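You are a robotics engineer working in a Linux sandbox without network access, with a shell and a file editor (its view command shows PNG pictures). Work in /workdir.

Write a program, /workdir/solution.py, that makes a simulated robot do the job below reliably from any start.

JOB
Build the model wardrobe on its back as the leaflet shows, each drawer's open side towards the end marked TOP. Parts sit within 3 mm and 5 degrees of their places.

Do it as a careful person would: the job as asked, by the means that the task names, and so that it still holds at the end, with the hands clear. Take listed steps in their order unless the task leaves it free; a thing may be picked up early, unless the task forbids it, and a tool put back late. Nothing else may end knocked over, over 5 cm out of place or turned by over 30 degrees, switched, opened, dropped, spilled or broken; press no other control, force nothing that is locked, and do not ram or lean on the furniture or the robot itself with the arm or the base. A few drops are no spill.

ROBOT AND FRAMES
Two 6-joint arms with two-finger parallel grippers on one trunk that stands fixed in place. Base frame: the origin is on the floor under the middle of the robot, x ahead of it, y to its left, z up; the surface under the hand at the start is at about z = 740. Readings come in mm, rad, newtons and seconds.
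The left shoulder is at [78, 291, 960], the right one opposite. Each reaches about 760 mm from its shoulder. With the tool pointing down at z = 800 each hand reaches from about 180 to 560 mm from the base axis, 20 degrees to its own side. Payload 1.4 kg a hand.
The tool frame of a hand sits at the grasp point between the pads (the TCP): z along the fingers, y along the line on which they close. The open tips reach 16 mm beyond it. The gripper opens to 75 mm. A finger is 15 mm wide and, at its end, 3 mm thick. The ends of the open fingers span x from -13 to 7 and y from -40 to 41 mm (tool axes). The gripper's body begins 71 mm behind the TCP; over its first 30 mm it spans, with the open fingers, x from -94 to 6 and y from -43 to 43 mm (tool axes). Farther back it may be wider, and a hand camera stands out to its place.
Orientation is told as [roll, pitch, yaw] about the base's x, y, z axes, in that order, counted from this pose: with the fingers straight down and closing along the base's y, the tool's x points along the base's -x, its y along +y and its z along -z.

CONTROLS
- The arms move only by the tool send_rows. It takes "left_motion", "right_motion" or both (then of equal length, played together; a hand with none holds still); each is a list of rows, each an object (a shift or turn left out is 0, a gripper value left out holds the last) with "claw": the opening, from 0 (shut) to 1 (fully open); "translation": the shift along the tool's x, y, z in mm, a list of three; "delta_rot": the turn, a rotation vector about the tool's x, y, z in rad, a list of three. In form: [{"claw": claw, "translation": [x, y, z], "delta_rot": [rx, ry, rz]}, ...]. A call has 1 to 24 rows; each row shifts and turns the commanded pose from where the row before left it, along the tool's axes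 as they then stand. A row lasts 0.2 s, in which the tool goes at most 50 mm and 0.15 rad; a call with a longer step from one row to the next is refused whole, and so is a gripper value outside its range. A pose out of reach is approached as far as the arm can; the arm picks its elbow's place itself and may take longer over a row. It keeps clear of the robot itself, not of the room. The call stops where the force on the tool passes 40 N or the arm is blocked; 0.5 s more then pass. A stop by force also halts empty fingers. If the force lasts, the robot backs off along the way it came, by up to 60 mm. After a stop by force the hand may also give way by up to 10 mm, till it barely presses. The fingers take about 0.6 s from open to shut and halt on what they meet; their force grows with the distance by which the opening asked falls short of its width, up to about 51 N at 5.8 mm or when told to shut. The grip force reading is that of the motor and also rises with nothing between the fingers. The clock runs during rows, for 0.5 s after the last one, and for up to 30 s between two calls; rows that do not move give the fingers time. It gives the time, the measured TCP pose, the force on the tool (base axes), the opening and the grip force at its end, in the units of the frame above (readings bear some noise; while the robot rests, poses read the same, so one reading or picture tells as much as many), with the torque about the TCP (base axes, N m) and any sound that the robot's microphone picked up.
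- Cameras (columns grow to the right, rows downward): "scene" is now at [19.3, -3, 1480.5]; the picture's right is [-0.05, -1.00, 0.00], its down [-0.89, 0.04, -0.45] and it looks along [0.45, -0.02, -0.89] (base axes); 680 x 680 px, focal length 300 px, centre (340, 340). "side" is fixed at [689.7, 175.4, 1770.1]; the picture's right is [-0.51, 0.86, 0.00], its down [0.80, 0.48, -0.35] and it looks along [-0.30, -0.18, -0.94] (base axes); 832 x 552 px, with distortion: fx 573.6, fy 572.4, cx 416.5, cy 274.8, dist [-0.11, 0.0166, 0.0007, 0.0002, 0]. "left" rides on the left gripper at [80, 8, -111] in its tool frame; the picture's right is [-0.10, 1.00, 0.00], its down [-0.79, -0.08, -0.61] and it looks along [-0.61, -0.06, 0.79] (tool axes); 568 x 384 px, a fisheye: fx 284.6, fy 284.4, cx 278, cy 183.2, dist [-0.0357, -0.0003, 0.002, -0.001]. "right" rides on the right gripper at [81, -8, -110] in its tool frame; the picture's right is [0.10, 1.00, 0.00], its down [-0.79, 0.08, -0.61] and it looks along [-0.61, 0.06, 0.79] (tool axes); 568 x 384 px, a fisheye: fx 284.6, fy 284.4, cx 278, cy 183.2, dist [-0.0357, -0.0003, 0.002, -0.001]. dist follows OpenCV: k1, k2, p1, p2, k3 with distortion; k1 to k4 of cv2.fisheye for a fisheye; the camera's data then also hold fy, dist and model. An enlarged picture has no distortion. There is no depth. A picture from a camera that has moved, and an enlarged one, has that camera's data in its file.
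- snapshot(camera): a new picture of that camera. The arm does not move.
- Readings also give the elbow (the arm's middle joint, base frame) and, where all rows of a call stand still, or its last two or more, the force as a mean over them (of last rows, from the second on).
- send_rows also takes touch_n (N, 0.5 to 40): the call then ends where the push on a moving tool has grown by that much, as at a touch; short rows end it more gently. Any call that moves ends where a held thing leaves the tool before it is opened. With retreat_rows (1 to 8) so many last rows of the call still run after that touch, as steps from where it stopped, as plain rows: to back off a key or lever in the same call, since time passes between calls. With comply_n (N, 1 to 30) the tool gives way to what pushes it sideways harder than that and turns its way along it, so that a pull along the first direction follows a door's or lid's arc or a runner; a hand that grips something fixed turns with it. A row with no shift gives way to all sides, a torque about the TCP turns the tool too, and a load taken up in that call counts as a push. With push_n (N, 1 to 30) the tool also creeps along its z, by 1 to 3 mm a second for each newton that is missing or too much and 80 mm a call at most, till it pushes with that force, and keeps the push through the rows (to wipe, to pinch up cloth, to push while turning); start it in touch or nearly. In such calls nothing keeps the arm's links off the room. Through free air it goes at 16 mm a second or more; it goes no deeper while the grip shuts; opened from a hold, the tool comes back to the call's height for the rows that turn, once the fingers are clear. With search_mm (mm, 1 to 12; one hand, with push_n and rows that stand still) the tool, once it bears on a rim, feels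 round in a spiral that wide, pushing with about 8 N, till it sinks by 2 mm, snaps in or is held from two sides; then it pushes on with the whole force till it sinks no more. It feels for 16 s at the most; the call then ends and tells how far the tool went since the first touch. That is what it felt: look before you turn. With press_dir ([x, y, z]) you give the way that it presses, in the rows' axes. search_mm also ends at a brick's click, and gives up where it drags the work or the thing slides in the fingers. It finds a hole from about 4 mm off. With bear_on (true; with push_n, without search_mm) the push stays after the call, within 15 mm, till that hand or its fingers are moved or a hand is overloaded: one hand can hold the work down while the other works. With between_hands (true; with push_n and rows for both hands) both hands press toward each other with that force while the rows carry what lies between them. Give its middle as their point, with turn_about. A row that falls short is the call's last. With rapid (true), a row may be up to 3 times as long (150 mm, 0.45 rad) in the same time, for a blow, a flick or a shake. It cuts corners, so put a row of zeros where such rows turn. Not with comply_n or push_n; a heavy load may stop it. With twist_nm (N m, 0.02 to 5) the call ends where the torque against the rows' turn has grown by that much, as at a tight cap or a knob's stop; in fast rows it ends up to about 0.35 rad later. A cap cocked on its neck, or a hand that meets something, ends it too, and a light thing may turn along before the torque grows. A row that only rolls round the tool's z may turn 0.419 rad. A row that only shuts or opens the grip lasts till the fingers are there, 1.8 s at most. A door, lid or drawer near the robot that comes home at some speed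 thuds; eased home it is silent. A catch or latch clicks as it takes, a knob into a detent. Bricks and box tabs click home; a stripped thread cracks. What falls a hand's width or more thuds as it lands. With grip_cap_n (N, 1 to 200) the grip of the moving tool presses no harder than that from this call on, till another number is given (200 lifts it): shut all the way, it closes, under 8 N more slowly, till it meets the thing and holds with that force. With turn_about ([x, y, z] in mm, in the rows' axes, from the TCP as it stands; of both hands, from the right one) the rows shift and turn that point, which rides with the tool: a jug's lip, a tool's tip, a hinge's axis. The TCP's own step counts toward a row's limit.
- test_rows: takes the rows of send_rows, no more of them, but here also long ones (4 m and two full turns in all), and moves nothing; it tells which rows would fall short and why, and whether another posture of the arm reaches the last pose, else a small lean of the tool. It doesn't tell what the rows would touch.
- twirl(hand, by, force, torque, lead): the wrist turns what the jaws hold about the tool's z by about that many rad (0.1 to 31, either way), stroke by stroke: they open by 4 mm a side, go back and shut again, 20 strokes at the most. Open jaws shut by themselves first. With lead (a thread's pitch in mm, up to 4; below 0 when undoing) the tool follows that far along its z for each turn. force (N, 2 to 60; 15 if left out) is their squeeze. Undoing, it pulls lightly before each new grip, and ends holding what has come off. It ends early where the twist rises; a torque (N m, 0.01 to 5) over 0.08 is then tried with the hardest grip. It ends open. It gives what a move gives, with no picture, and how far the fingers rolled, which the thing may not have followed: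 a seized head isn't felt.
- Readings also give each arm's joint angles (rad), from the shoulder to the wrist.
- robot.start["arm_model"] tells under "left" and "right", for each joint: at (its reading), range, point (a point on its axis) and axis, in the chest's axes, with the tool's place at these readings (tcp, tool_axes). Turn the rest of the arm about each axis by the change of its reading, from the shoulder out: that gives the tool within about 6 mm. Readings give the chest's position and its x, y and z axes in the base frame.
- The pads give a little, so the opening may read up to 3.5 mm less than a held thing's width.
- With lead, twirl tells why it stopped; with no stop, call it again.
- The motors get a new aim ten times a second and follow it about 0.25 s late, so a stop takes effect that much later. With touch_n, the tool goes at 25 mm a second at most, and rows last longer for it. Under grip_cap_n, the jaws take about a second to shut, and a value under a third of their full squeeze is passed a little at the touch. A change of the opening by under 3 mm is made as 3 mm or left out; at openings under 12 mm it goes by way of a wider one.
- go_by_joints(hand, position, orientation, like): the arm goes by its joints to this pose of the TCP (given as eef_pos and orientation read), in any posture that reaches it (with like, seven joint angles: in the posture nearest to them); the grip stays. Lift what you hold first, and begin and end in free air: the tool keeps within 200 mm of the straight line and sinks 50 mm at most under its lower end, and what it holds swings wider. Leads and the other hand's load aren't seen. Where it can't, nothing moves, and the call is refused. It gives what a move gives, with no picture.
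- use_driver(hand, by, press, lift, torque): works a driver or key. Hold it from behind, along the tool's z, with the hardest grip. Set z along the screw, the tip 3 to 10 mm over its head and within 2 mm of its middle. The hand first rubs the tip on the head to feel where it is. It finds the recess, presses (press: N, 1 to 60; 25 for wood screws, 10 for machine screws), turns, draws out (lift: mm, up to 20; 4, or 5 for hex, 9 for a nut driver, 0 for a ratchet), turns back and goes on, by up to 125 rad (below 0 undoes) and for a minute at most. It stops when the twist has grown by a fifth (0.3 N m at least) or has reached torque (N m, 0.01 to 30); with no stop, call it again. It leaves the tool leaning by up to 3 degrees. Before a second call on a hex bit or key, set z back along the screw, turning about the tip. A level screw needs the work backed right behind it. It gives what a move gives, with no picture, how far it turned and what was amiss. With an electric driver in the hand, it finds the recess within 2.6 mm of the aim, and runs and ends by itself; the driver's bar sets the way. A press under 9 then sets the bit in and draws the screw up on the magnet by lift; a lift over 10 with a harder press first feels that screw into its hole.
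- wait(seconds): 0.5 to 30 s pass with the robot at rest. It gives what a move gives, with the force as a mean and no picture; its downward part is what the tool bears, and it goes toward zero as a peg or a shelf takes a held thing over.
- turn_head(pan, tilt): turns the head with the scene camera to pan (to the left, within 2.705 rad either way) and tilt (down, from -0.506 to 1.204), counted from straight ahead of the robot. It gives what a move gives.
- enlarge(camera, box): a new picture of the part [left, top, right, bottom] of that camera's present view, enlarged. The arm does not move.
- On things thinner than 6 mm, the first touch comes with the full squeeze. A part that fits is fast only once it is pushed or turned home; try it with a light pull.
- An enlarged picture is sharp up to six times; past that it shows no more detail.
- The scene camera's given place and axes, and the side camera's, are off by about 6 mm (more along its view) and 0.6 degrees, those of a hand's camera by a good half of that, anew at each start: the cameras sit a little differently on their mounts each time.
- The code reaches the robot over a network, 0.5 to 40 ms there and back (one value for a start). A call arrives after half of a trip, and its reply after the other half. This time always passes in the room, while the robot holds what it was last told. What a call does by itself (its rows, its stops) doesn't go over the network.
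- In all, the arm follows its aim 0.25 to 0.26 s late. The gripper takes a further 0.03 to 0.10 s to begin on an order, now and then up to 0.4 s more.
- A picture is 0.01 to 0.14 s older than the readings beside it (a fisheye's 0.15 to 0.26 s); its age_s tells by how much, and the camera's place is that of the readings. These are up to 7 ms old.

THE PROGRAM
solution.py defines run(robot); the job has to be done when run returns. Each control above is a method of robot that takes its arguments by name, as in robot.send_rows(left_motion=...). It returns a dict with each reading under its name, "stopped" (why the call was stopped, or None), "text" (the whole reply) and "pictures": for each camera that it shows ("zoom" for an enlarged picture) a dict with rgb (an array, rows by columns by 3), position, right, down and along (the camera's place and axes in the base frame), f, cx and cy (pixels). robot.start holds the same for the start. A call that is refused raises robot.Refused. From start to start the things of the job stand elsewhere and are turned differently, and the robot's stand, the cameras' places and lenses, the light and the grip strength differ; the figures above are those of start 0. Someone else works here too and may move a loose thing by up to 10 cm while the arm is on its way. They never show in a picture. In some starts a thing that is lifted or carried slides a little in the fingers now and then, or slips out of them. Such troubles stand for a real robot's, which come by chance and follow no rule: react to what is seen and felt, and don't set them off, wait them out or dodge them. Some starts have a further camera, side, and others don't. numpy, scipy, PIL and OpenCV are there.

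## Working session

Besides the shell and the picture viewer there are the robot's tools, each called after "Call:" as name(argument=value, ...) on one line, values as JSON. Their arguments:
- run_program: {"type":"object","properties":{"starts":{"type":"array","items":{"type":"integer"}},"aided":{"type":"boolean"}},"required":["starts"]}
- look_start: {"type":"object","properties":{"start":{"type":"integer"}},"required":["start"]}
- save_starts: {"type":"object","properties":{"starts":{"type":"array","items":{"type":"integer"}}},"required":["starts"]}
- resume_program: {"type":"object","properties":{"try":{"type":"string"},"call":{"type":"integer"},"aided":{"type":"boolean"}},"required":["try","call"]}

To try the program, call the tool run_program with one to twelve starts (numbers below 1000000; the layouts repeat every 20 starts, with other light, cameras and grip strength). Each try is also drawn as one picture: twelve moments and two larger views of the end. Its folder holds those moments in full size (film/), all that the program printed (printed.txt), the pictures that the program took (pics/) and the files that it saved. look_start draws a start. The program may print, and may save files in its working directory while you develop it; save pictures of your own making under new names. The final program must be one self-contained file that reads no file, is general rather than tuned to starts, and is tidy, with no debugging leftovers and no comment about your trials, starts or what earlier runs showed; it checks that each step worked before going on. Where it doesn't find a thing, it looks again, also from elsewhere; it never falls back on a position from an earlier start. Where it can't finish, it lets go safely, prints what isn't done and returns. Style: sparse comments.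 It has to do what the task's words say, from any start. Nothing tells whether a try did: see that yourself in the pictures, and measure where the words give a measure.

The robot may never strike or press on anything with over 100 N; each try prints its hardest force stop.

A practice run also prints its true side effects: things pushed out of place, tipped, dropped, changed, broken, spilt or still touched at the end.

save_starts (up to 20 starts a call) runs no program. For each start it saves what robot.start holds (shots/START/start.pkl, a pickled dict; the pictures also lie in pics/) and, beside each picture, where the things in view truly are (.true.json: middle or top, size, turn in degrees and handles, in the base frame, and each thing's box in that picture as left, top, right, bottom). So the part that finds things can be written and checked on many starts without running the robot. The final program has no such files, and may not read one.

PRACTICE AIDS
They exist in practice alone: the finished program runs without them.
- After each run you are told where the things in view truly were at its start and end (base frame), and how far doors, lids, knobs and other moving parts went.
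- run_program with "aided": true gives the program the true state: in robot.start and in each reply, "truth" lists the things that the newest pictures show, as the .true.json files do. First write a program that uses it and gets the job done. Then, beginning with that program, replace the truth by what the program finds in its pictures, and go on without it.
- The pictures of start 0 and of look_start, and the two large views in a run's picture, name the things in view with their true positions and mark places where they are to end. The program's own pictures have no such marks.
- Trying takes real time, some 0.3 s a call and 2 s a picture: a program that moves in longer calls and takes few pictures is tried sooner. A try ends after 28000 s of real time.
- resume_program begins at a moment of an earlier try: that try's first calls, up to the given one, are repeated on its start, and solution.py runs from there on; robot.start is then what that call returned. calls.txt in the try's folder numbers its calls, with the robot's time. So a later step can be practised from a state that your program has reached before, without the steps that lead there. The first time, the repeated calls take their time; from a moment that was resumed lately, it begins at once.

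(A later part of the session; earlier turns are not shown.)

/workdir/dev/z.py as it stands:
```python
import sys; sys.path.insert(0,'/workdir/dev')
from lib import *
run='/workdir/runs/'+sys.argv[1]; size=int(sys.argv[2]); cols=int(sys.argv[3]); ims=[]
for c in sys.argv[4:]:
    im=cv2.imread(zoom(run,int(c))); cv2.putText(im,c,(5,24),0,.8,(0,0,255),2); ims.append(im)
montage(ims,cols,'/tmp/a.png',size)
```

```bash
cd /workdir; f(){ awk -v a=$2 -v b=$3 '$1>=a && $1<=b' runs/$1/log.txt | sed 's/  */ /g; s/^ //' | cut -d' ' -f1,4- | cut -c1-${4:-150}; }; f 026_start20 920 953; echo; f 026_start69 697 760 | grep -v -E "obs"; python3 dev/z.py 026_start20 640 2 938 940 2>&1 | tail -3
```

```text
920 improve hanging side 1193.0 1185.0 [-0.03 0.08 0.09 0.09 0. 0.02]
920 improve drawer side 1193.0 1215.0 [-0.02 0. 0.03 0. -0. 0. ]
920 built 1.00/187 1.00/136 1.00/118 0.99/138 0.99/241
921 CHECKPOINT [5 0]
921 PLAN rail left 0.51 [-2.55 0. 13.97] [ 0.17 0. -0.98] [0. 1. 0.]
925 improve rail 919.0 923.0 [ 0. -0.05 0.05 -0.21 -0. -0.01]
925 obs top 0.96/605 own 0.94/363 dh [ 0.6 -0.3 1.2 -0.4 -0.2 0.2] motor [-0.6 -0.3 -1.8 -0.4 0.5 0.4]
925 pick rail 18.11 [ 0.83 96. ] [ -2.47 -3.42 -52.47 -0.28 0.87 -0.06]
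928 improve rail 876.0 874.0 [-0. -0.02 -0.01 -0.04 0. -0.01]
928 obs top 0.94/545 own 0.95/386 dh [ 0.7 -0.4 -0.2 -0.2 0.1 -0.1] motor [ 0.7 1.2 0.7 0.2 0.1 -0.1]
928 pick rail 0 [ 0.78 72. ] [ -1.29 -0.65 -18.6 -0.06 -0.22 0.21]
931 obs top 0.94/514 own 0.96/370 dh [ 0.3 -0.2 -0.1 0.1 -0. 0.1] motor [ 0.2 0.3 0. -0.1 0.3 0. ]
931 pick rail 0 [ 0.8 68. ] [-0.54 -0.05 0.01 0.03 -0.28 -0.11]
933 gripped 6.8
933 FUSE 4
933 DROP rail 3 7
935 ANCHOR False [-0.2 0.5 -0.5 0. 0. 0. ] []
936 TROUBLE (dev) dropped
936 CHECKPOINT [5 1]
948 near? rail [ 0.65 42. ] [ 0.06 -0.67 17.89]
953 ANCHOR False [ 0.5 0. 0. 0. -0. 0. ] ["left hand out of reach, approached as far as the arm can: row 10 (row 10: the arm would meet the robot's bo
953 TROUBLE the left arm fell short
953 CHECKPOINT [5 1]

697 improve rail 604.0 616.0 [ 0.01 0.01 -0.11 -0. 0.01 -0.02]
697 lifted [ 0.94 58. ] [ 0.28 -0.02 0.65 -0.04 0.32 -0.25]
697 DROP rail 0 24
699 ANCHOR False [ 0.3 -0.1 1.1 -0. -0. -0. ] []
700 TROUBLE (dev) dropped
700 CHECKPOINT [5 1]
711 near? rail [ 0.48 32. ] [16.4 -1.52 17.96]
711 near? rail [ 0.3 20. ] [44.18 42.3 38.27]
717 improve rail 741.0 765.0 [-0.85 0.33 -1.74 -2.41 -3.13 0.68]
718 flips rail [56, 46, 41, 49]
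718 flips rail [31, 15, 28, 34]
718 flips rail [55, 41, 44, 52]
718 flips rail [59, 45, 43, 51]
718 identify rail 0.83/48 0.70/19 [ 456.26 431.22 759.02 9.71 0.09 -169.29]
720 improve hanging side 1242.0 1243.0 [-0.01 0.37 0.13 0.37 0. 0.03]
720 improve drawer side 1242.0 1262.0 [ 0.06 -0.07 0.09 -0.03 0. 0.01]
720 built 0.99/200 0.99/107 0.97/177 0.99/190 0.96/125
721 CHECKPOINT [5 0]
721 PLAN rail left 0.51 [ 2.55 -0. 13.97] [-0.17 0. -0.98] [-0. -1. 0.]
725 improve rail 720.0 716.0 [ 0.08 0.08 -0.12 0.09 -0.01 -0. ]
725 pick rail 25.49 [ 0.71 78. ] [ -1.6 -1.4 -58.97 0.48 0.55 0.2 ]
728 improve rail 676.0 683.0 [ 1.87 0.86 -0.37 1.63 2.05 0.95]
728 pick rail 0 [ 0.68 63. ] [ 0.51 0.22 -24.86 -0.08 0.12 0.04]
732 improve rail 620.0 646.0 [ 0.81 -0.26 1.56 2.79 2.54 1.32]
732 pick rail 0 [ 0.74 61. ] [ 0.57 -1.43 2.23 2.75 3.03 1.24]
741 improve rail 621.0 620.0 [-0.01 -0.04 0.01 -0.41 -0.08 -0.03]
741 pick rail 0 [ 0.77 61. ] [ 0.91 0.45 1.51 -0.21 2.01 0.27]
750 improve rail 653.0 656.0 [ 0.02 -0.01 -0.02 -0.33 -0.07 -0.03]
750 pick rail 0 [ 0.78 63. ] [-0.27 -0.02 0.93 -0.35 2.18 0.32]
752 gripped 6.8
756 improve rail 544.0 582.0 [-0.13 -0.04 -0.04 0.01 -0.32 0.04]
756 lifted [ 0.98 59. ] [-0.19 -0.2 -0.66 -0.02 1.58 -0.04]
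759 improve rail 1848.0 1838.0 [ 1.23 -0.1 1.68 0.13 2.8 0.12]
759 hover [ 5.52 -5.68 29.41 3.54 10.78 43.48]
```

```bash
cd /workdir; f(){ awk -v a=$2 -v b=$3 '$1>=a && $1<=b' runs/$1/log.txt | sed 's/  */ /g; s/^ //' | cut -d' ' -f1,4- | cut -c1-${4:-150}; }; f 026_start24 1058 1076 | grep -v -E "obs|improve"; f 026_start24 1195 1426 | grep -v -E "obs|improve|flips|built|discover|ANCHOR|STOPPED"
```

```text
1061 pick drawer 18.07 [ 0.93 141. ] [ 2.62 0.17 -47.07 -0.21 0.32 -0.67]
1065 pick drawer 0 [ 0.91 123. ] [ -0.01 0.79 -16.59 -0.38 -0.27 -0.29]
1068 pick drawer 0 [ 0.89 102. ] [-0.16 -0.09 -0.89 -0.14 -0.21 -0.16]
1070 gripped 7.1
1074 lifted [ 0.95 104. ] [ 0.1 -0.1 1.45 -0.05 -0.8 0.15]
1075 STOPPED stopped in row 18 (right hand): the held thing left the tool; the commanded pose is now the measured one
1075 SOUND ['heard: thud']
1075 TROUBLE the right arm stopped in row 18 (right hand): the held thing left the tool; the commanded pose is now the measured one
1075 CHECKPOINT [12 1]
1195 settle drawer [ 0.98 91. ] [-0.4 0.97 0.69 0.28 -0.07 0.2 ]
1200 CHECKPOINT [13 0]
1200 PLAN drawer right 3.27 [ 1. -0. 76.7] [ 0. 0. -1.] [-0. -1. 0.]
1205 pick drawer 19.5 [ 0.98 273. ] [ 4.67 -0.58 -49.54 -0.15 0.4 -0.07]
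1209 pick drawer 0 [ 0.96 247. ] [ -0.17 -0.01 -18.75 -0.46 -0.31 -0.02]
1212 pick drawer 0 [ 0.97 234. ] [ 0.01 -0.04 -0.81 -0.22 -0.12 0.25]
1214 gripped 7.1
1216 SOUND ['heard: thud']
1216 TROUBLE the right arm stopped in row 10 (right hand): the held thing left the tool; the commanded pose is now the measured one
1216 CHECKPOINT [13 1]
1235 identify drawer 0.98/139 0.94/47 [ 415.71 -509.53 758.45 -85.77 -32.4 32.43]
1238 CHECKPOINT [13 0]
1238 PLAN drawer right 2.43 [-26.55 -16.25 29.1 ] [0. 1. 0.] [-0. 0. -1.]
1243 pick drawer 26.01 [ 0.94 213. ] [ 0.05 0.78 -58.24 0.14 0.8 -0.15]
1246 pick drawer 0 [ 0.95 236. ] [ -0.81 -0.12 -26.52 0.19 0.17 -0.26]
1249 pick drawer 0 [ 0.95 251. ] [-0.4 -0.33 -0.24 -0.11 -0.19 0.25]
1251 gripped 58.3
1255 lifted [ 0.8 200. ] [-0.46 -0.44 0.43 -0.08 0.2 -0.1 ]
1255 PASS 1.07 [-2.55 0. 77.67 0. 2.97 0. ] [298.67 56.69 878.48 -0.77 0.24 -0.25]
1256 TROUBLE the right arm stopped in row 14 (right hand): the held thing left the tool; the commanded pose is now the measured one
1256 CHECKPOINT [13 1]
1274 identify drawer 0.99/136 0.91/49 [ 358.71 -379.4 762.4 86.26 -42.65 -43.21]
1277 CHECKPOINT [13 0]
1277 PLAN drawer right 23.44 [ 0. 6.25 74.43] [-0. -0.77 -0.64] [-1. 0. 0.]
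1281 pick drawer 40.03 [ 0.93 240. ] [ -3.07 4.96 -70.61 0.3 0.16 0.4 ]
1284 pick drawer 0 [ 0.92 210. ] [ -1.72 1.43 -40.31 0.37 -0.13 -0.03]
1289 pick drawer 0 [ 0.88 119. ] [ 4.1 1.02 -2.53 -0.17 -2.5 2. ]
1295 pick drawer 0 [ 0.87 132. ] [ 0.31 0.72 -1.08 0.16 -0.33 0.15]
1297 gripped 31.1
1301 lifted [ 0.85 149. ] [-0.27 -0.06 1.25 -0.12 -0.78 -0.06]
1301 TROUBLE there is no clear way for the hand
1301 CHECKPOINT [13 1]
1305 SOUND ['heard: thud, thud']
1305 TROUBLE the right arm stopped in row 12 (right hand): the held thing left the tool; the commanded pose is now the measured one
1305 CHECKPOINT [13 1]
1306 SOUND ['heard: thud']
1323 identify drawer 0.98/119 1.00/40 [ 322.85 -345.23 766.99 1.97 106.33 112.31]
1326 CHECKPOINT [13 0]
1326 PLAN drawer right 7.66 [ 7.89 24.25 29.1 ] [ 0. -1. 0.] [0. 0. 1.]
1330 pick drawer 30.87 [ 0.89 264. ] [ -0.82 6.59 -61.27 -0.5 0.45 -0.32]
1333 pick drawer 0 [ 0.9 237. ] [ 0.85 2.67 -30.03 0.14 -0.03 -0. ]
1336 pick drawer 0 [ 0.89 222. ] [ 0.24 -0.26 -0.6 -0.14 -0.08 -0.28]
1338 gripped 58.1
1342 lifted [ 0.9 258. ] [-0.2 0.02 1.9 -0.16 2.77 0.07]
1342 PASS 3.38 [-0. -1. 76.7 2.22 -2.22 -0. ] [294.7 -28.04 875.13 0.2 1.1 2.68]
1350 pick drawer 19.5 [ 0.95 234. ] [-12.83 -33.88 -35.94 -0.08 0.7 -0.62]
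1353 pick drawer 0 [ 0.94 231. ] [ -5.3 -14.32 -14.84 -0.07 -0.17 0.09]
1357 pick drawer 0 [ 0.97 187. ] [-1.31 0.94 0.21 -0. -0.12 -0.07]
1359 gripped 31.1
1364 lifted [ 0.98 249. ] [ 0.39 -0.08 -0.44 -0.11 -0.08 0.33]
1364 CHECKPOINT [13 0]
1367 facing -1 0.93
1371 hover [ 6.1 -4.33 15.4 4.34 -5.41 27.16]
1377 line up [ 5 4 15] [ 5.03 -0.36 4.07 3.43 -0. 14.91] [-0.42 0. 0.4 -0. ] [-0.4 -1.4 -0.5]
1380 work in [ 5 -5 6] [0. 0.] [ 5.79 0.53 -2.84 4.19 0.71 8.16] [-0.36 0. 0.44 -0. ] [ 1.4 0.1 -0.5]
1388 line up [-2 -5 5] [ 0.42 -0.73 -7. -1.29 -1.44 3.25] [-0.59 -0. 0.41 0. ] [ 1.6 -2.5 0. ]
1394 line up [-2 -5 5] [ 0.25 0.35 -5.62 -1.51 -0.35 4.82] [-0.65 -0. 0.38 0. ] [ 1. 0.1 -0.8]
1397 work in [-2 -6 -4] [0. 0.] [-0.35 2.23 -6.37 -1.18 2.04 -3.7 ] [-0.48 -0. 0.3 0. ] [-0.7 1.9 -0.5]
1403 line up [-1.5 -5. -3. ] [ 0.32 0.12 -5.81 -0.24 0.23 -3.68] [-0.26 -0. 0.27 0. ] [-1.1 2. -0.7]
1406 work in [ -1.5 -18. -15. ] [0. 0.] [ 0.09 -0.28 -21. -0.54 -0.39 -18.57] [-0.22 -0. 0.38 0. ] [ 1.7 -1.7 -0.3]
1409 down -60.9 [ 0.03 0.14 -59.36 -1.03 0.28 -58.67] [-0.65 -0. 0.41 0. ] [ 0.9 -0.2 0.5]
1413 settle drawer [ 0.97 89. ] [-0.39 0.27 0.63 -0.14 -0.06 0.06]
1418 CHECKPOINT [14 0]
1418 PLAN drawer right 4.31 [-0. -1. 76.7] [ 0. 0. -1.] [-1. 0. 0.]
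1422 pick drawer 19.5 [ 0.23 30. ] [ 10.69 14.08 -51.75 -0.23 0.44 0.52]
1424 TROUBLE the drawer is not where it was
1424 CHECKPOINT [14 1]
```

```bash
cd /workdir; wc -l src/*; ls; ls dev; cat dev/cfg.json; cat dev/build.sh
```

```text
   244 src/a_geom.py
   383 src/b_vision.py
   124 src/c_model.py
    84 src/d_kin.py
   261 src/e_arm.py
   406 src/f_bench.py
   325 src/g_plan.py
   678 src/h_job.py
  2505 total
dev
pics
runs
shots
solution.py
src
start0
an1.py
an2.py
an3.py
an4.py
armdraw.py
base0.py
build.sh
carve.py
cfg.json
det1.py
devtools.py
disc1.py
door1.py
ev.sh
exp1.py
exp2.py
exp3.py
exp4.py
exp5.py
exp6.py
exp_drag.py
face1.py
face2.py
gates.py
geo1.py
geo2.py
geo3.py
geo4.py
geo5.py
kin0.py
lag1.py
lag2.py
lag3.py
lag4.py
lib.py
mont.py
names.py
plan1.py
plan_view.py
planes.py
rect.py
rep1.py
resc1.py
resc2.py
resc3.py
route1.py
route2.py
rum1.py
shove1.py
shove2.py
shove3.py
stack.py
stuck1.py
tips.py
wipes.py
z.py
{"upto":17,"limit":4500,"skip":1,"tag":"b","fuse":[3,14],"drops":[[0,2,5,6,8,9,12,15],[1,3,4,7,10,11,13,16],[5,6,7,8,9,10,11,14],[2,3,4,8,9,10,11,15]]}
#!/bin/bash
# usage: build.sh [extra files]
cd /workdir; cat src/*.py "$@" > solution.py; python3 -c "import ast;ast.parse(open('/workdir/solution.py').read())" && wc -l solution.py
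```

```bash
cd /workdir; cat src/h_job.py
```

```text
# ---------------------------------------------------------------- handling parts

ANY = np.inf
NEAR_EDGE = 226.0


class Handler:
    """Moves the arms about, and picks parts up and sets them down."""

    def __init__(self, bench):
        self.bench, self.planner = bench, Planner(bench)

    def park(self, *but):
        """Take the arms out of the way and out of the head's view, an empty hand first."""
        for arm in sorted(self.bench.arms, key=lambda a: a.held is not None):
            if not arm.parked and arm not in but:
                arm.follow(self.planner.route(arm, flat(250, 520 if arm.side == "left" else -560, 1000) @ DOWN))
                arm.parked = True

    def travel(self, arm, goal, gap=None, helper=None):
        self.park(arm, helper)
        arm.parked = False
        if gap is not None and abs(gap - arm.gap) > 2:
            arm.grip(gap)
        arm.follow(self.planner.route(arm, goal))

    def rise(self, arm, pace=8.0):
        """Go straight up until the hand and its load are above the build's height."""
        lowest = apply(arm.hand.local, hand_skin(round(arm.gap))[0])[:, 2].min()
        if arm.held:
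            lowest = min(lowest, arm.held.corners()[:, 2].min())
        if lowest < CRUISE - 8:
            with contextlib.suppress(OutOfReach):
                arm.line(within_reach(arm, shifted(arm.hand.local, UP * (CRUISE - 5 - lowest)), -0.15), pace)

    def look_at_build(self, arm, suspects=(), learn=False):
        return self.bench.observe(arm, self.bench.build_corners(), suspects, learn)

    def look_at(self, arm, part, suspects=(), learn=False):
        return self.bench.observe(arm, part.corners(), suspects, learn)

    def warm_up(self, arm):
        """Calibrate the hand and its camera over the back panel, unless that is done."""
        x, y = self.bench.back.world[:2, 3]
        side = 1 if arm.side == "left" else -1
        for dy, z, yaw in ((60, 170, 0), (30, 130, -50), (90, 140, 25)):
            if not arm.warm and (len(arm.drift.marks) < 3 or not arm.calibrated):
                self.travel(arm, within_reach(arm, flat(min(x, 390), y + side * dy, TABLE + z, side * yaw * DEG) @ DOWN), OPEN)
                if not arm.calibrated:
                    self.bench.calibrate(arm)
                self.look_at_build(arm, learn=True)
        arm.warm = True

    def draw_near(self):
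        """Pinch the back panel's near rim and pull the panel within easy reach."""
        bench, back, arm = self.bench, self.bench.back, self.bench.arms[0]
        between_racks = np.mean([p.world[1, 3] for p in bench.parts if p.name.endswith("rack")])
        for _ in range(4):
            quarter = round(-heading(back.world) / ACROSS)
            inner, outer = (SIDE_Y + GROOVE, back.width / 2) if quarter % 2 else (END_X + GROOVE, back.length / 2)
            pull = np.r_[np.array([NEAR_EDGE + outer, between_racks]) - back.world[:2, 3], 0]
            dev.log("pull", pull, heading(back.world) / DEG)  # dev
            if pull[0] > -20:
                return
            hold = flat(0, 0, 0, quarter * ACROSS) @ flat(-(inner + outer) / 2, 0, BED + 17, -ACROSS) @ DOWN
            self.travel(arm, shifted(back.world @ hold, UP * 40), outer - inner + 6)
            for height in (12, 10, 0):
                self.look_at_build(arm, learn=True)
                arm.line(shifted(back.world @ hold, UP * height), 6)
                arm.trim(shifted(back.world @ hold, UP * height), np.diag(1 / sigma(1, 1.5)), rounds=4)
            arm.grip(0)
            dev.log("rim", arm.gap)  # dev
            start = arm.hand.local
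            with contextlib.suppress(OutOfReach):
                for lead in (0, 14, 28):
                    left = pull - (arm.hand.local - start)[:3, 3] * [1, 1, 0]
                    if arm.gap > outer - inner - 4 and np.linalg.norm(left) > 8:
                        arm.slide(shifted(start, pull + lead * unit(left)), 5)
                        dev.log("pulled", arm.force, offset(start, arm.hand.local), offset(arm.read, arm.command))  # dev
            back.local = shifted(back.local, (arm.hand.local - start)[:3, 3] * [1, 1, 0])
            arm.relax()
            arm.grip(outer - inner + 6)
            arm.line(shifted(arm.hand.local, UP * 45))
            if not bench.find_build():
                raise Trouble("the back panel didn't follow the hand")

    def close_in(self, part, grip, way, above):
        """Bring the open fingers round a part, coming from the direction way, and shut them."""
        arm, planned, part.over_place = grip.arm, part.world, False
        for k, height in enumerate((above, 0, 0, 0, 0)):
            fit = self.look_at(arm, part, [part] * (k == 0), learn=k == 0)
            miss = offset(arm.hand.local, part.world @ grip.tool)
            dev.log("pick", part.name, height, fit.support(part), miss * [1, 1, 1, 57, 57, 57])  # dev
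            if k < 2 and part.tumbled and part.name not in BETWEEN and self.bench.turn_over(fit.views, part)[1]:
                raise Trouble(f"the {part.name} lies another way round")
            if fit.support(part)[0] < 0.5 or np.linalg.norm(offset(planned, part.world)[:3]) > 20:
                raise Trouble(f"the {part.name} is not where it was")
            if np.abs(miss / sigma(1.6, 1)).max() < (3 if k == 4 else 1):
                break
            if k == 4:
                raise Trouble(f"the fingers don't get round the {part.name}")
            where = shifted(part.world @ grip.tool, way * height)
            if k < 2:
                arm.line(where, 8)
            arm.trim(where, np.diag(1 / sigma((1, 1, 1.3) if k or part.tumbled else 2.5, 0.8)))
        arm.relax()
        arm.grip(0)
        dev.log("gripped", arm.gap)  # dev
        if not grip.width - 4.5 < arm.gap < grip.width + 2:
            raise Trouble(f"the fingers missed the {part.name}")

    def pick(self, part, grip, giver=None):
        arm, tool = grip.arm, part.world @ grip.tool
        gap = opening(grip.width, slack_for(part))
        way = part.world[:3, 2] if giver else unit(UP - tool[:3, 1] * tool[2, 1])
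        above = min(((part.corners() - tool[:3, 3]) @ way).max(), 30) + 24
        self.travel(arm, shifted(tool, way * (above + 27)), gap, giver)
        try:
            self.close_in(part, grip, way, above)
        except Trouble:
            arm.grip(gap)
            arm.line(shifted(arm.hand.local, way * max(above - (arm.hand.local - tool)[:3, 3] @ way, 1)), 6, free=False)
            raise
        held = centred(inv(arm.hand.local) @ part.world, grip.tool)
        part.rest(arm.hand, gripped(held), held)
        arm.held, arm.held_width = part, grip.width
        if giver:
            giver.held = None
            giver.grip(opening(giver.held_width, NARROW))
            giver.line(giver.hand.local @ pose((0, 0, -60)), 6, free=False)
            self.park(arm)
        else:
            arm.line(shifted(arm.hand.local, way * 20), 5, free=False)
            self.rise(arm, 12)
        fit = self.look_at(arm, part, [part], learn=True)
        dev.log("lifted", fit.support(part), twist(part.local @ grip.tool) * [1, 1, 1, 57, 57, 57])  # dev
        if fit.support(part)[0] < 0.5:
            raise Trouble(f"the {part.name} is not seen in the hand")

    def pass_on(self, giver, grip, where):
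        part = giver.held
        self.warm_up(grip.arm)
        self.travel(giver, where @ inv(part.local))
        self.look_at(giver, part, [part], learn=True)
        self.pick(part, grip, giver)

    def let_go(self, arm):
        arm.relax()
        arm.held.rest(None, SEATED)
        arm.held = None
        arm.grip(opening(arm.held_width, NARROW))

    def set_down(self, arm, spot):
        part = arm.held
        self.travel(arm, shifted(spot, UP * 25) @ inv(part.local))
        with contextlib.suppress(Trouble):
            self.look_at(arm, part, [part], learn=True)
        for height in (4, -1.5, -2.5, -3.5, -4.5):
            where = shifted(spot, UP * height) @ inv(part.local)
            arm.line(where, 4, free=height > 0)
            if height > 0:
                arm.trim(where, np.diag(1 / sigma((4, 4, 1.5), (0.5, 0.5, 3))))
            with contextlib.suppress(Trouble):
                self.look_at(arm, part)
            miss = offset(spot, part.world)
            dev.log("set down", height, miss * [1, 1, 1, 57, 57, 57])  # dev
            if miss[2] < 0.9 and np.abs(miss[3:5]).max() < 1.5 * DEG:
                break
        self.let_go(arm)
        part.rest(None, LYING if spot[2, 2] > 0.5 else FALLEN, moved(spot, miss * [1, 1, 0, 0, 0, 1]))
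        self.rise(arm)

    def push_out(self, part):
        """Push a fallen part that no hand can grip into the open; it then has to be found anew."""
        arm, first, shift = self.planner.shove(part)
        dev.log("SHOVE", arm.side, first[:3, 3], shift)  # dev
        hold = inv(part.world) @ first
        self.warm_up(arm)
        self.travel(arm, shifted(first, UP * 50), 0)
        for height in (14, -0.5):
            self.look_at(arm, part, learn=height > 0)
            first = shifted(part.world @ hold, UP * height)
            arm.line(first, 5)
            arm.trim(first, np.diag(1 / sigma(1.3, 1.5)))
        self.bench.lose(part)
        arm.line(shifted(first, shift), 3, free=False)
        arm.line(shifted(arm.hand.local, 10 * UP - 5 * unit(shift)), 3)
        self.rise(arm)

    def check_facing(self, arm):
        """Show a broad side of the drawer in the hand to the head, to see which side is open."""
        part = arm.held
        for x, skew in ((360, 0), (400, 25), (400, -25)):
            shows = [flat(x, -130, CRUISE, (turn + skew) * DEG) @ inv(part.local) for turn in (90, -90)]
            self.travel(arm, within_reach(arm, max(shows, key=arm.linkage.room)))
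            part.facing_seen = self.bench.tell_facing(self.look_at(arm, part, [part], learn=True).views, part)
            if part.facing_seen:
                return
        raise Trouble("the drawer's open side doesn't show")


def present_grip(arm):
    return Grip(arm, inv(arm.held.local), arm.held_width, 0.0)


def centred(held, tool):
    """A part's pose in the hand once the shut fingers have squared it up between them."""
    miss = twist(held @ tool) * [1, 0, 1, 0, 1, 0]
    return pose(miss[:3], miss[3:]) @ inv(tool)


# ---------------------------------------------------------------- putting a part in

class Insertion:
    """A held part on its way into its opening, one end first.

    Lengths count from that end of the opening toward the other, and heights from the opening's edge.
    A goal is the inset of the first end and the heights of both.
    """

    def __init__(self, handler, arm, place, end):
        self.handler, self.arm, self.back = handler, arm, handler.bench.back
        self.part = part = arm.held
        self.place, self.length = place, part.length
        self.corner = flat(end * part.length / 2, 0, 0, np.pi * (end > 0))
        self.depth = (DECK if part.name in SIDES else RIM) - place[2, 3]
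        self.mouth = shifted(place, UP * self.depth) @ self.corner
        self.walls = [self.wall_at(x) for x in (0, part.length)]
        self.firm = self.walls[0] is None or self.walls[0].name not in SIDES
        self.aside, self.roll, self.slotted = np.zeros(2), 0.0, False

    def wall_at(self, x):
        for wall in self.handler.bench.parts:
            if wall.place is not None and wall.name in WALLS and self.part.name not in SIDES:
                if box_distance(apply(inv(wall.place) @ self.mouth, [(x, 0, -1)]), wall.shape.hull[None]) < 1.5:
                    return wall

    def strays(self):
        """How far each end of the opening lies from its drawn place."""
        out = np.zeros((2, 3))
        for k, wall in enumerate(self.walls):
            if wall:
                point = (k * self.length, 0, 0)
                out[k] = apply(inv(self.mouth) @ wall.local @ inv(wall.place) @ self.mouth, point) - point
        return out * [1, self.part.name not in HANDLES, 0]

    def tips(self):
        return apply(self.part.world @ self.corner, [(0, 0, 0), (self.length, 0, 0)])

    def ends(self):
        """Where the two lower ends of the part are, each from its end of the opening."""
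        return apply(inv(self.back.world @ self.mouth), self.tips()) - [(0, 0, 0), (self.length, 0, 0)] - self.strays()

    def inset(self):
        return self.ends()[0, 0] + self.strays()[0, 0]

    def tool(self, inset, first, second, sway=0.0):
        a, b = self.strays()[:, 1] + self.aside + sway
        turn = pose(r=(0, 0, (b - a) / self.length)) @ pose(r=(0, np.arcsin((first - second) / self.length), 0))
        where = pose((inset, a, first)) @ turn @ pose(r=(self.roll, 0, 0))
        return self.back.world @ self.mouth @ where @ inv(self.part.local @ self.corner)

    def awkwardness(self):
        tool = self.tool(5, 20, 33)
        return 100 * (not self.firm) + min(strain(self.arm, tool), 50) + np.arccos(-tool[2, 2])

    def weights(self, along, sideways, height=1.8):
        """Scales for the tool's errors, from tolerances at the part's two ends."""
        axes, levers = (self.back.world @ self.mouth)[:3, :3].T, self.tips() - self.arm.hand.local[:3, 3]
        rows = [(0, 0, along), (0, 1, sideways[0]), (1, 1, sideways[1]), (0, 2, height), (1, 2, height)]
        return np.array([np.r_[axes[a], np.cross(levers[k], axes[a])] / within for k, a, within in rows]
                        + [np.r_[0, 0, 0, axes[0]] / (0.8 * DEG)])

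    def look(self, *what):
        self.handler.look_at_build(self.arm)
        ends = self.ends()
        dev.log(*what, ends.ravel(), self.strays()[:, :2].ravel(), self.arm.force)  # dev
        for wall in self.walls:
            if wall and wall.name in SIDES and abs(wall.error()[3]) > 6 * DEG:
                raise Trouble(f"the {wall.name} leans")
        if self.slotted and ends[0, 0] > 2.2:
            raise Trouble(f"the {self.part.name} has come out of its slot")
        return ends

    def press(self, goal, pace):
        """Go to a goal while the first end bears on the end of the opening."""
        along = (self.back.world @ self.mouth)[:3, 0]
        self.arm.line(self.tool(*goal), pace, free=False, ahead=along * min(goal[0] - self.inset(), 0))

    def line_up(self, goal, sideways, touching=False):
        """Bring the part to a goal, with its ends in line within these tolerances."""
        self.press(goal, 3) if touching else self.arm.line(self.tool(*goal), 3)
        for attempt in range(4):
            self.arm.trim(self.tool(*goal), self.weights((3.5 if self.firm else 2.0) if touching else 1.3, sideways), free=not touching)
            ends = self.look("line up", goal)
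            if ((np.abs(ends[:, 1] - self.aside) < np.multiply(sideways, 1.3) + 0.1 * attempt).all()
                    and (touching or abs(self.inset() - goal[0]) < 2) and np.abs(ends[:, 2] - goal[1:]).max() < 3):
                break

    def work_in(self, goal, watch, passed):
< truncated lines 303-365 >
....arm.slide(self.tool(inset - (2 if self.firm else 0.5), -6, 9, way * (5 if self.firm else 4)), 1)
                x, y, z = self.look("wipe", way, inset)[0]
                if x + z * 15 / self.length < (2.1 if again and abs(y) < 0.8 else 1.3) and abs(y) < 2.2 and z < -1.5:
                    self.aside = np.zeros(2)
                    return
                if y * way > 2:
                    break
        raise Trouble(f"the {self.part.name} doesn't find its slot")

    def into_slots(self):
        self.find_slot()
        inset, self.slotted = -2.0 if self.firm else -1.3, self.firm
        self.gate((inset, -6, 5), (inset, -8, -5), [1], lambda e: e[:, 2].max() < -1.5, 0.4 if self.firm else 0.7)
        self.bottom_out(-1.5) if self.firm else self.between_sides()

    def centre(self, height):
        for _ in range(3):
            if abs(self.inset()) > 0.8:
                self.arm.trim(self.tool(0, height, height), self.weights(0.5, (1.5, 1.5), 3), free=False)
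                self.look("centre")
        return self.ends()

    def between_sides(self):
        """Sway an end that is not in its slot till the loose side falls onto it; then go down without levering a side over."""
        self.lower(0, -16)
        for attempt in range(6):
            ends = self.centre(-16)
            out = ends[:, 0] * [1, -1] > 1.8
            if not out.any():
                break
            if attempt == 5:
                raise Trouble(f"the {self.part.name} doesn't find its slot")
            self.arm.slide(self.tool(0, -16, -16, -np.sign(ends[:, 1]) * out * (1.5 + 0.5 * attempt)), 0.4)
            self.look("sway", out)
        for height in (-30, -44):
            self.lower(0, height)
            self.centre(height)
        self.arm.slide(self.tool(0, -54, -54), 3)
        if self.look("down", -54)[:, 2].max() > -45:
            raise Trouble(f"the {self.part.name} sticks")

    def into_bay(self):
        self.hover()
        self.gate((5, 4, 15), (5, -5, 6), [0], lambda e: e[0, 2] < -1.5, 0.8)
        self.gate((-2, -5, 5), (-2, -6, -4), [1], lambda e: e[:, 2].max() < -1.5, 0.8)
        self.gate((-1.5, -5, -3), (-1.5, -18, -15), [0, 1], lambda e: e[:, 2].max() < -11, 0.5)
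        self.bottom_out(-1.5)

    def onto_shelves(self):
        """Dip the door's edge in, slide it toward the divider till it touches, and lay the door down."""
        inward = -np.sign(self.mouth[1, 1])
        self.aside, self.roll = np.full(2, -3.5 * inward), -12 * DEG * inward
        self.hover()
        self.gate((6, 10, 20), (6, -1, 12), [0], lambda e: e[0, 2] < 2.5, 1.2)
        self.gate((-2, 0, 10), (-2, -1, -1), [1], lambda e: e[:, 2].max() < 2, 1.2)
        self.aside, tilted = np.zeros(2), self.roll
        for attempt in range(5):
            self.roll = tilted
            self.arm.line(self.tool(0, -0.5, -0.5, -2 * inward), 2, free=False)
            self.arm.slide(self.tool(0, -1, -1, (4 + attempt) * inward), 1)
            if (self.look("door")[:, 1] * inward).min() > -0.3 - 0.2 * attempt and self.lay_flat(2 * inward):
                return
        raise Trouble("the door doesn't go down")

    def lay_flat(self, sway):
        """Roll the door level and lower it, drawing an end that rides on the rim off it; tells whether it is in."""
        self.roll, inset = 0.0, self.inset()
        for attempt in range(3):
            self.arm.slide(self.tool(inset, -0.5 - self.depth, -0.5 - self.depth, sway), 2)
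            first, second = self.look("door down")[:, 2]
            if apply(inv(self.back.world @ self.mouth), self.part.corners()[::2])[:, 2].max() < -3:
                return True
            inset = np.sign(first - second) * (1 + attempt)
        return False

    def carry_out(self):
        self.part.over_place = True
        ways = {"drawer": self.into_bay, "door": self.onto_shelves} | dict.fromkeys(SIDES, self.into_groove)
        ways.get(self.part.name, self.into_slots)()
        self.handler.let_go(self.arm)
        self.part.settle_in(self.back, self.place)
        self.settle()
        self.handler.rise(self.arm)

    def settle(self):
        """See the part seated; rock a wall between the parted fingers until it has dropped into its groove."""
        arm, part = self.arm, self.part
        middle = arm.hand.local
        for attempt in range(4):
            fit = self.handler.look_at_build(arm, [part])
            dev.log("settle", part.name, fit.support(part), part.error() * [1, 1, 1, 57, 57, 57])  # dev
            if part.seated() or part.name in SIDES or part.name not in WALLS:
                return
            middle = moved(middle, np.r_[middle[:3, 1] * apply(inv(middle), part.corners())[:, 1].mean(), 0, 0, 0])
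            reach = (arm.gap - arm.held_width) / 2 + 2.5 + attempt
            for aside in (reach, -reach, 0):
                arm.line(middle @ pose((0, aside, 0)), 1.5, free=False)


# ---------------------------------------------------------------- the job

class Job(Handler):
    def __init__(self, bench):
        super().__init__(bench)
        self.target, self.upset, self.ready = None, False, False
        self.setbacks = collections.Counter()

    def open_steps(self):
        done = {p.step for p in self.bench.parts if p.place is not None}
        return [k for k in range(len(STEPS)) if k not in done]

    def prepare(self):
        bench = self.bench
        self.park()
        bench.face_table()
        for name in ("left rack", "right rack", "back"):
            self.seek(name)
        self.warm_up(bench.arms[0])
        self.draw_near()
        self.inspect()
        self.ready = True

    def lookouts(self):
        """Sets of pictures of the table: the head's first, then each hand's from several places."""
        self.park()
        yield self.bench.tiles()
        for arm, side in zip(self.bench.arms, (1, -1)):
            for x, y in ((300, 330), (470, 200), (380, 480), (380, 30)):
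                if not arm.held:
                    self.travel(arm, within_reach(arm, flat(x, side * y, TABLE + 230) @ DOWN), OPEN)
                    yield [arm.view(wide=True)]

    def seek(self, name):
        """Look for a kind of thing until one that is not yet built in is known."""
        lookouts = self.lookouts()
        while not any(p.name == name and p.place is None for p in self.bench.parts):
            views = next(lookouts, None)
            if views is None:
                raise Trouble(f"no {name} is to be seen")
            self.bench.take_stock(views)

    def retrieve(self, part):
        """Find where a dropped part has landed, from the head and then from close by."""
        bench = self.bench
        rummage = bench.rummage(part)
        guess = rummage.spot([rummage.after], TABLE, 1)[0]
        top = bench.overhead(apply(guess, rummage.corners + 20 * np.sign(rummage.corners)))
        bench.missing.remove(part)
        bench.parts.append(part)
        bench.lay(part, guess)
        part.tumbled = True
        try:
            for arm in sorted((a for a in bench.arms if not a.held), key=lambda a: abs(a.linkage.base[1] - guess[1, 3])):
                self.warm_up(arm)
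                for turn in (50, -40):
                    yaw = np.arctan2(*(guess[:3, 3] - arm.linkage.base)[1::-1]) - np.sign(arm.linkage.base[1]) * turn * DEG
                    self.travel(arm, within_reach(arm, flat(*guess[:2, 3], max(guess[2, 3], TABLE + 40) + 125, yaw) @ DOWN), OPEN)
                    self.look_at(arm, part, learn=True)
                    views = [top, arm.view(wide=True)]
                    if bench.identify(views, part, rummage.spot(views, TABLE, 4)):
                        return
            raise Trouble(f"the dropped {part.name} is not to be made out")
        except Trouble:
            bench.lose(part)
            raise

    def fetch(self, step):
        name, place = STEPS[step]
        self.seek(name)
        free = [p for p in self.bench.parts if p.name == name and p.place is None]
        plans = [(p, self.planner.first_grip(p, place)) for p in [p for p in free if p.step == step] or free]
        if not any(grip for _, grip in plans):
            self.target = plans[0][0]
            self.target.step = step
            self.push_out(self.target)
            raise Trouble(f"the {name} had to be pushed into the open")
        self.target, grip = min((plan for plan in plans if plan[1]), key=lambda plan: plan[1].cost)
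        dev.log("PLAN", name, grip.arm.side, grip.cost, grip.tool[:3, 3], grip.tool[:3, 2], grip.tool[:3, 1])  # dev
        self.target.step = step
        self.warm_up(grip.arm)
        self.pick(self.target, grip)
        return grip.arm

    def advance(self):
        """Put the next part in, or get a better grip on it."""
        bench, planner = self.bench, self.planner
        arm = next((a for a in bench.arms if a.held), None) or self.fetch(self.open_steps()[0])
        part, place = arm.held, STEPS[arm.held.step][1]
        if part.name == "drawer" and not part.facing_seen and upright(present_grip(arm)):
            self.check_facing(arm)
        grip = present_grip(arm)
        if upright(grip) and (goal := planner.goal_for(part, place, grip)) is not None:
            place = inv(bench.back.world) @ goal
            min((Insertion(self, arm, place, end) for end in (-1, 1)), key=Insertion.awkwardness).carry_out()
            self.inspect()
        elif not upright(grip) and (plan := planner.hand_over(part, place, grip)):
            dev.log("PASS", plan[0], twist(plan[1].tool), twist(plan[2]))  # dev
            self.pass_on(arm, *plan[1:])
        else:
            self.set_down(arm, planner.resting_spot(part, place, grip))

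    def inspect(self):
        """Check all that is built; stand leaning sides up, and mark what is out of its place as still to do."""
        bench = self.bench
        for _ in range(4):
            self.park()
            placed = bench.check_build(self.target)
            leaning = [p for p in placed if p.name in SIDES and abs(p.error()[3]) > 2 * DEG]
            if not leaning:
                break
            self.straighten(max(leaning, key=lambda p: abs(p.error()[3])))
        for part in [p for p in placed if not p.seated(1 if p is self.target or p.name == "door" else 1.8)]:
            dev.log("UNSEATED", part.name, twist(inv(STEPS[part.step][1]) @ part.local) * [1, 1, 1, 57, 57, 57])  # dev
            # A wall that bears other parts stays in; what went in last may be wedging it.
            culprit = self.target if any(part.bears(p) for p in placed) else part
            if culprit.place is not None and not any(culprit.bears(p) for p in placed):
                culprit.rest(bench.back, SEATED)
                self.setbacks[culprit.step] += 1
        for part in bench.dropped():
            raise Trouble(f"the {part.name} is gone from its place")
        bench.remember()

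    def straighten(self, side):
        """Push a leaning side upright with the shut fingers."""
        way = np.sign(side.error()[3])

        def beside(hold, angle, gap, height):
            top = apply(leaning(angle), (0, 0, side.height))[1]
            return self.bench.back.world @ side.place @ pose((0, top - way * (THICK / 2 + 4.5 + gap), side.height + height)) @ hold

        holds = [pose((x, 0, 0), (0, 0, turn)) @ pose(r=(0, lean * DEG, 0)) @ DOWN @ pose((0, 0, -16))
                 for x in (-30, 0, 30) for turn in (0, np.pi) for lean in (-15, 0, 15)]
        arm, hold = max(itertools.product([a for a in self.bench.arms if not a.held], holds),
                        key=lambda o: o[0].linkage.room(beside(o[1], 0, 0, 25)))
        self.warm_up(arm)
        self.travel(arm, beside(hold, side.error()[3], 5, 25), 0)
        for height in (7, -8):
            self.look_at_build(arm, [side], learn=height > 0)
            arm.line(beside(hold, side.error()[3], 5, height), 5)
            arm.trim(beside(hold, side.error()[3], 5, height), np.diag(1 / sigma(2, 2)))
        for angle in (1, 0, -1):
            arm.line(beside(hold, angle * way * DEG, 0, -8), 2, free=False)
            self.look_at_build(arm, [side])
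            dev.log("straighten", side.error() * [1, 1, 1, 57, 57, 57], arm.force)  # dev
            if side.error()[3] * way < 1.2 * DEG:
                break
        arm.line(beside(hold, 0, 4, -8), 4)
        self.rise(arm)

    def free_hand(self, arm):
        """After trouble: find out what the hand holds, and take it up and out of the work."""
        arm.relax()
        if part := arm.held:
            arm.grip(0)
            if not arm.grasps():
                arm.held = None
                self.bench.lose(part)
        elif 1.5 < arm.gap < OPEN and arm.shut:
            arm.grip(min(arm.gap + 10, OPEN))
        self.rise(arm, 5)

    def recover(self):
        bench = self.bench
        for arm in bench.arms:
            self.free_hand(arm)
        self.park()
        if bench.back and not bench.find_build():
            raise Trouble("the back panel is not to be seen")
        if self.target in bench.parts and self.target.place is None and not any(a.held for a in bench.arms):
            bench.confirm(self.target)
        if bench.missing:
            bench.take_stock(bench.tiles())
        for part in bench.dropped():
            self.park()
            self.retrieve(part)
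        if self.ready:
            if not any(p.step is not None for p in bench.parts):
                self.draw_near()
            self.inspect()
        self.upset = False

    def build(self):
        while steps := self.open_steps() or self.upset * [len(STEPS)]:
            if self.setbacks[steps[0]] > 9 or len(STEPS) - len(steps) >= dev.opts.get("upto", 99):
                return
            dev.checkpoint(self, (steps[0], self.upset))  # dev
            try:
                self.recover() if self.upset else self.advance() if self.ready else self.prepare()
                self.setbacks[steps[0]] += 0.2
            except Trouble as trouble:
                dev.log("TROUBLE", trouble)  # dev
                print(f"Setback: {trouble}.")
                self.setbacks[steps[0]] += 1
                self.upset = True

    def finish(self):
        """Leave both hands empty and clear of the work, and say what is not done."""
        for arm in self.bench.arms:
            try:
                self.free_hand(arm)
                if part := arm.held:
                    self.set_down(arm, self.planner.resting_spot(part, None, present_grip(arm)))
                self.park()
            except Trouble as trouble:
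                print(f"The {arm.side} hand is not clear: {trouble}.")
        undone = [STEPS[k][0] for k in self.open_steps()]
        undone += [f"{p.name} (out of place)" for p in self.bench.parts if p.place is not None and not p.seated(1.5)]
        print("Not done: " + ", ".join(undone) + "." if undone else "The wardrobe is built.")


def run(robot):
    job = Job(Bench(robot))
    job.build()
    job.finish()
```

```bash
cd /workdir; sed -n 298,370p src/h_job.py
```

```text
            if ((np.abs(ends[:, 1] - self.aside) < np.multiply(sideways, 1.3) + 0.1 * attempt).all()
                    and (touching or abs(self.inset() - goal[0]) < 2) and np.abs(ends[:, 2] - goal[1:]).max() < 3):
                break

    def work_in(self, goal, watch, passed):
        """Press toward a goal, feeling from side to side with the watched ends, until the part has passed."""
        sway = np.zeros(2)
        for attempt in range(4):
            self.arm.slide(self.tool(*goal, sway), 0.5) if attempt else self.press(goal, 2)
            ends = self.look("work in", goal, sway)
            if passed(ends):
                return True
            off = (ends[:, 1] - self.aside)[watch]
            sway[watch] = -np.sign(off + 0.25 * np.sign(sway[watch])) * (1.8 + 0.9 * attempt)
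        return False

    def gate(self, before, beyond, watch, passed, within=0.4):
        """Take the watched ends past an edge; while the second end is watched, the first is in touch."""
        touching = 1 in watch
        sideways = [within if k in watch else ANY if touching else 1.5 for k in (0, 1)]
        for _ in range(4):
            self.line_up(before, sideways, touching)
            if passed(self.ends()) or self.work_in(beyond, watch, passed):
                return
        raise Trouble(f"the {self.part.name} doesn't go in")

    def lower(self, inset, height):
        self.press((inset, height, height), 4)
        return self.look("down", height)

    def bottom_out(self, inset):
        """Take the part down; one that goes between walls may slide the last of the way by itself."""
        walled = self.part.name in BETWEEN
        if not walled:
            self.lower(inset, -self.depth / 2)
        ends = self.lower(inset, 0.5 - self.depth)
        for attempt in range(4):
            if ends[:, 2].max() < (8 if walled else 2.5) - self.depth:
                break
            sway = -np.sign(ends[:, 1]) * 1.5 * attempt
            self.arm.slide(self.tool(inset, *[-self.depth - 1 - attempt] * 2, sway), 1)
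            ends = self.look("bottom", sway)
        if ends[:, 2].max() > 14 - self.depth:
            raise Trouble(f"the {self.part.name} sticks")

    def hover(self):
        self.handler.travel(self.arm, self.tool(6, 22, 35))
        self.handler.look_at_build(self.arm, [self.part], learn=True)
        dev.log("hover", self.ends().ravel())  # dev

    def into_groove(self):
        self.hover()
        self.gate((2.5, 3, 10), (2.5, -4.5, 6), [0], lambda e: e[0, 2] < -1.5)
        self.gate((-2, -3, 4), (-2.5, -7, -7), [1], lambda e: e[:, 2].max() < -3.5)

    def find_slot(self):
        """Wipe the first end along its wall, askew, till its leading corner catches on the slot's side; ease off to let it in."""
        skew = np.array([0, 8 * DEG * self.length])
        way = max((-1, 1), key=lambda s: min(self.arm.linkage.room(self.tool(6, h, h + 15, s * skew)) for h in (-6, 22)))
        self.aside = way * (skew - 4)
        self.hover()
        self.line_up((7, 6, 21), (2.5, 5))
        for attempt in range(4):
            self.line_up((7, -6, 9), (2, 5))
            self.arm.line(self.tool(2.5 - 0.5 * attempt, -6, 9), 2, free=False)
            for again, (inset, sweep) in enumerate(((-0.5, 10), (-2.5, 13)) if self.firm else ((0.5, 7.5), (-0.5, 9.5))):
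                self.arm.slide(self.tool(inset, -6, 9, way * sweep), 1)
                self.arm.slide(self.tool(inset - (2 if self.firm else 0.5), -6, 9, way * (5 if self.firm else 4)), 1)
                x, y, z = self.look("wipe", way, inset)[0]
                if x + z * 15 / self.length < (2.1 if again and abs(y) < 0.8 else 1.3) and abs(y) < 2.2 and z < -1.5:
                    self.aside = np.zeros(2)
                    return
                if y * way > 2:
```

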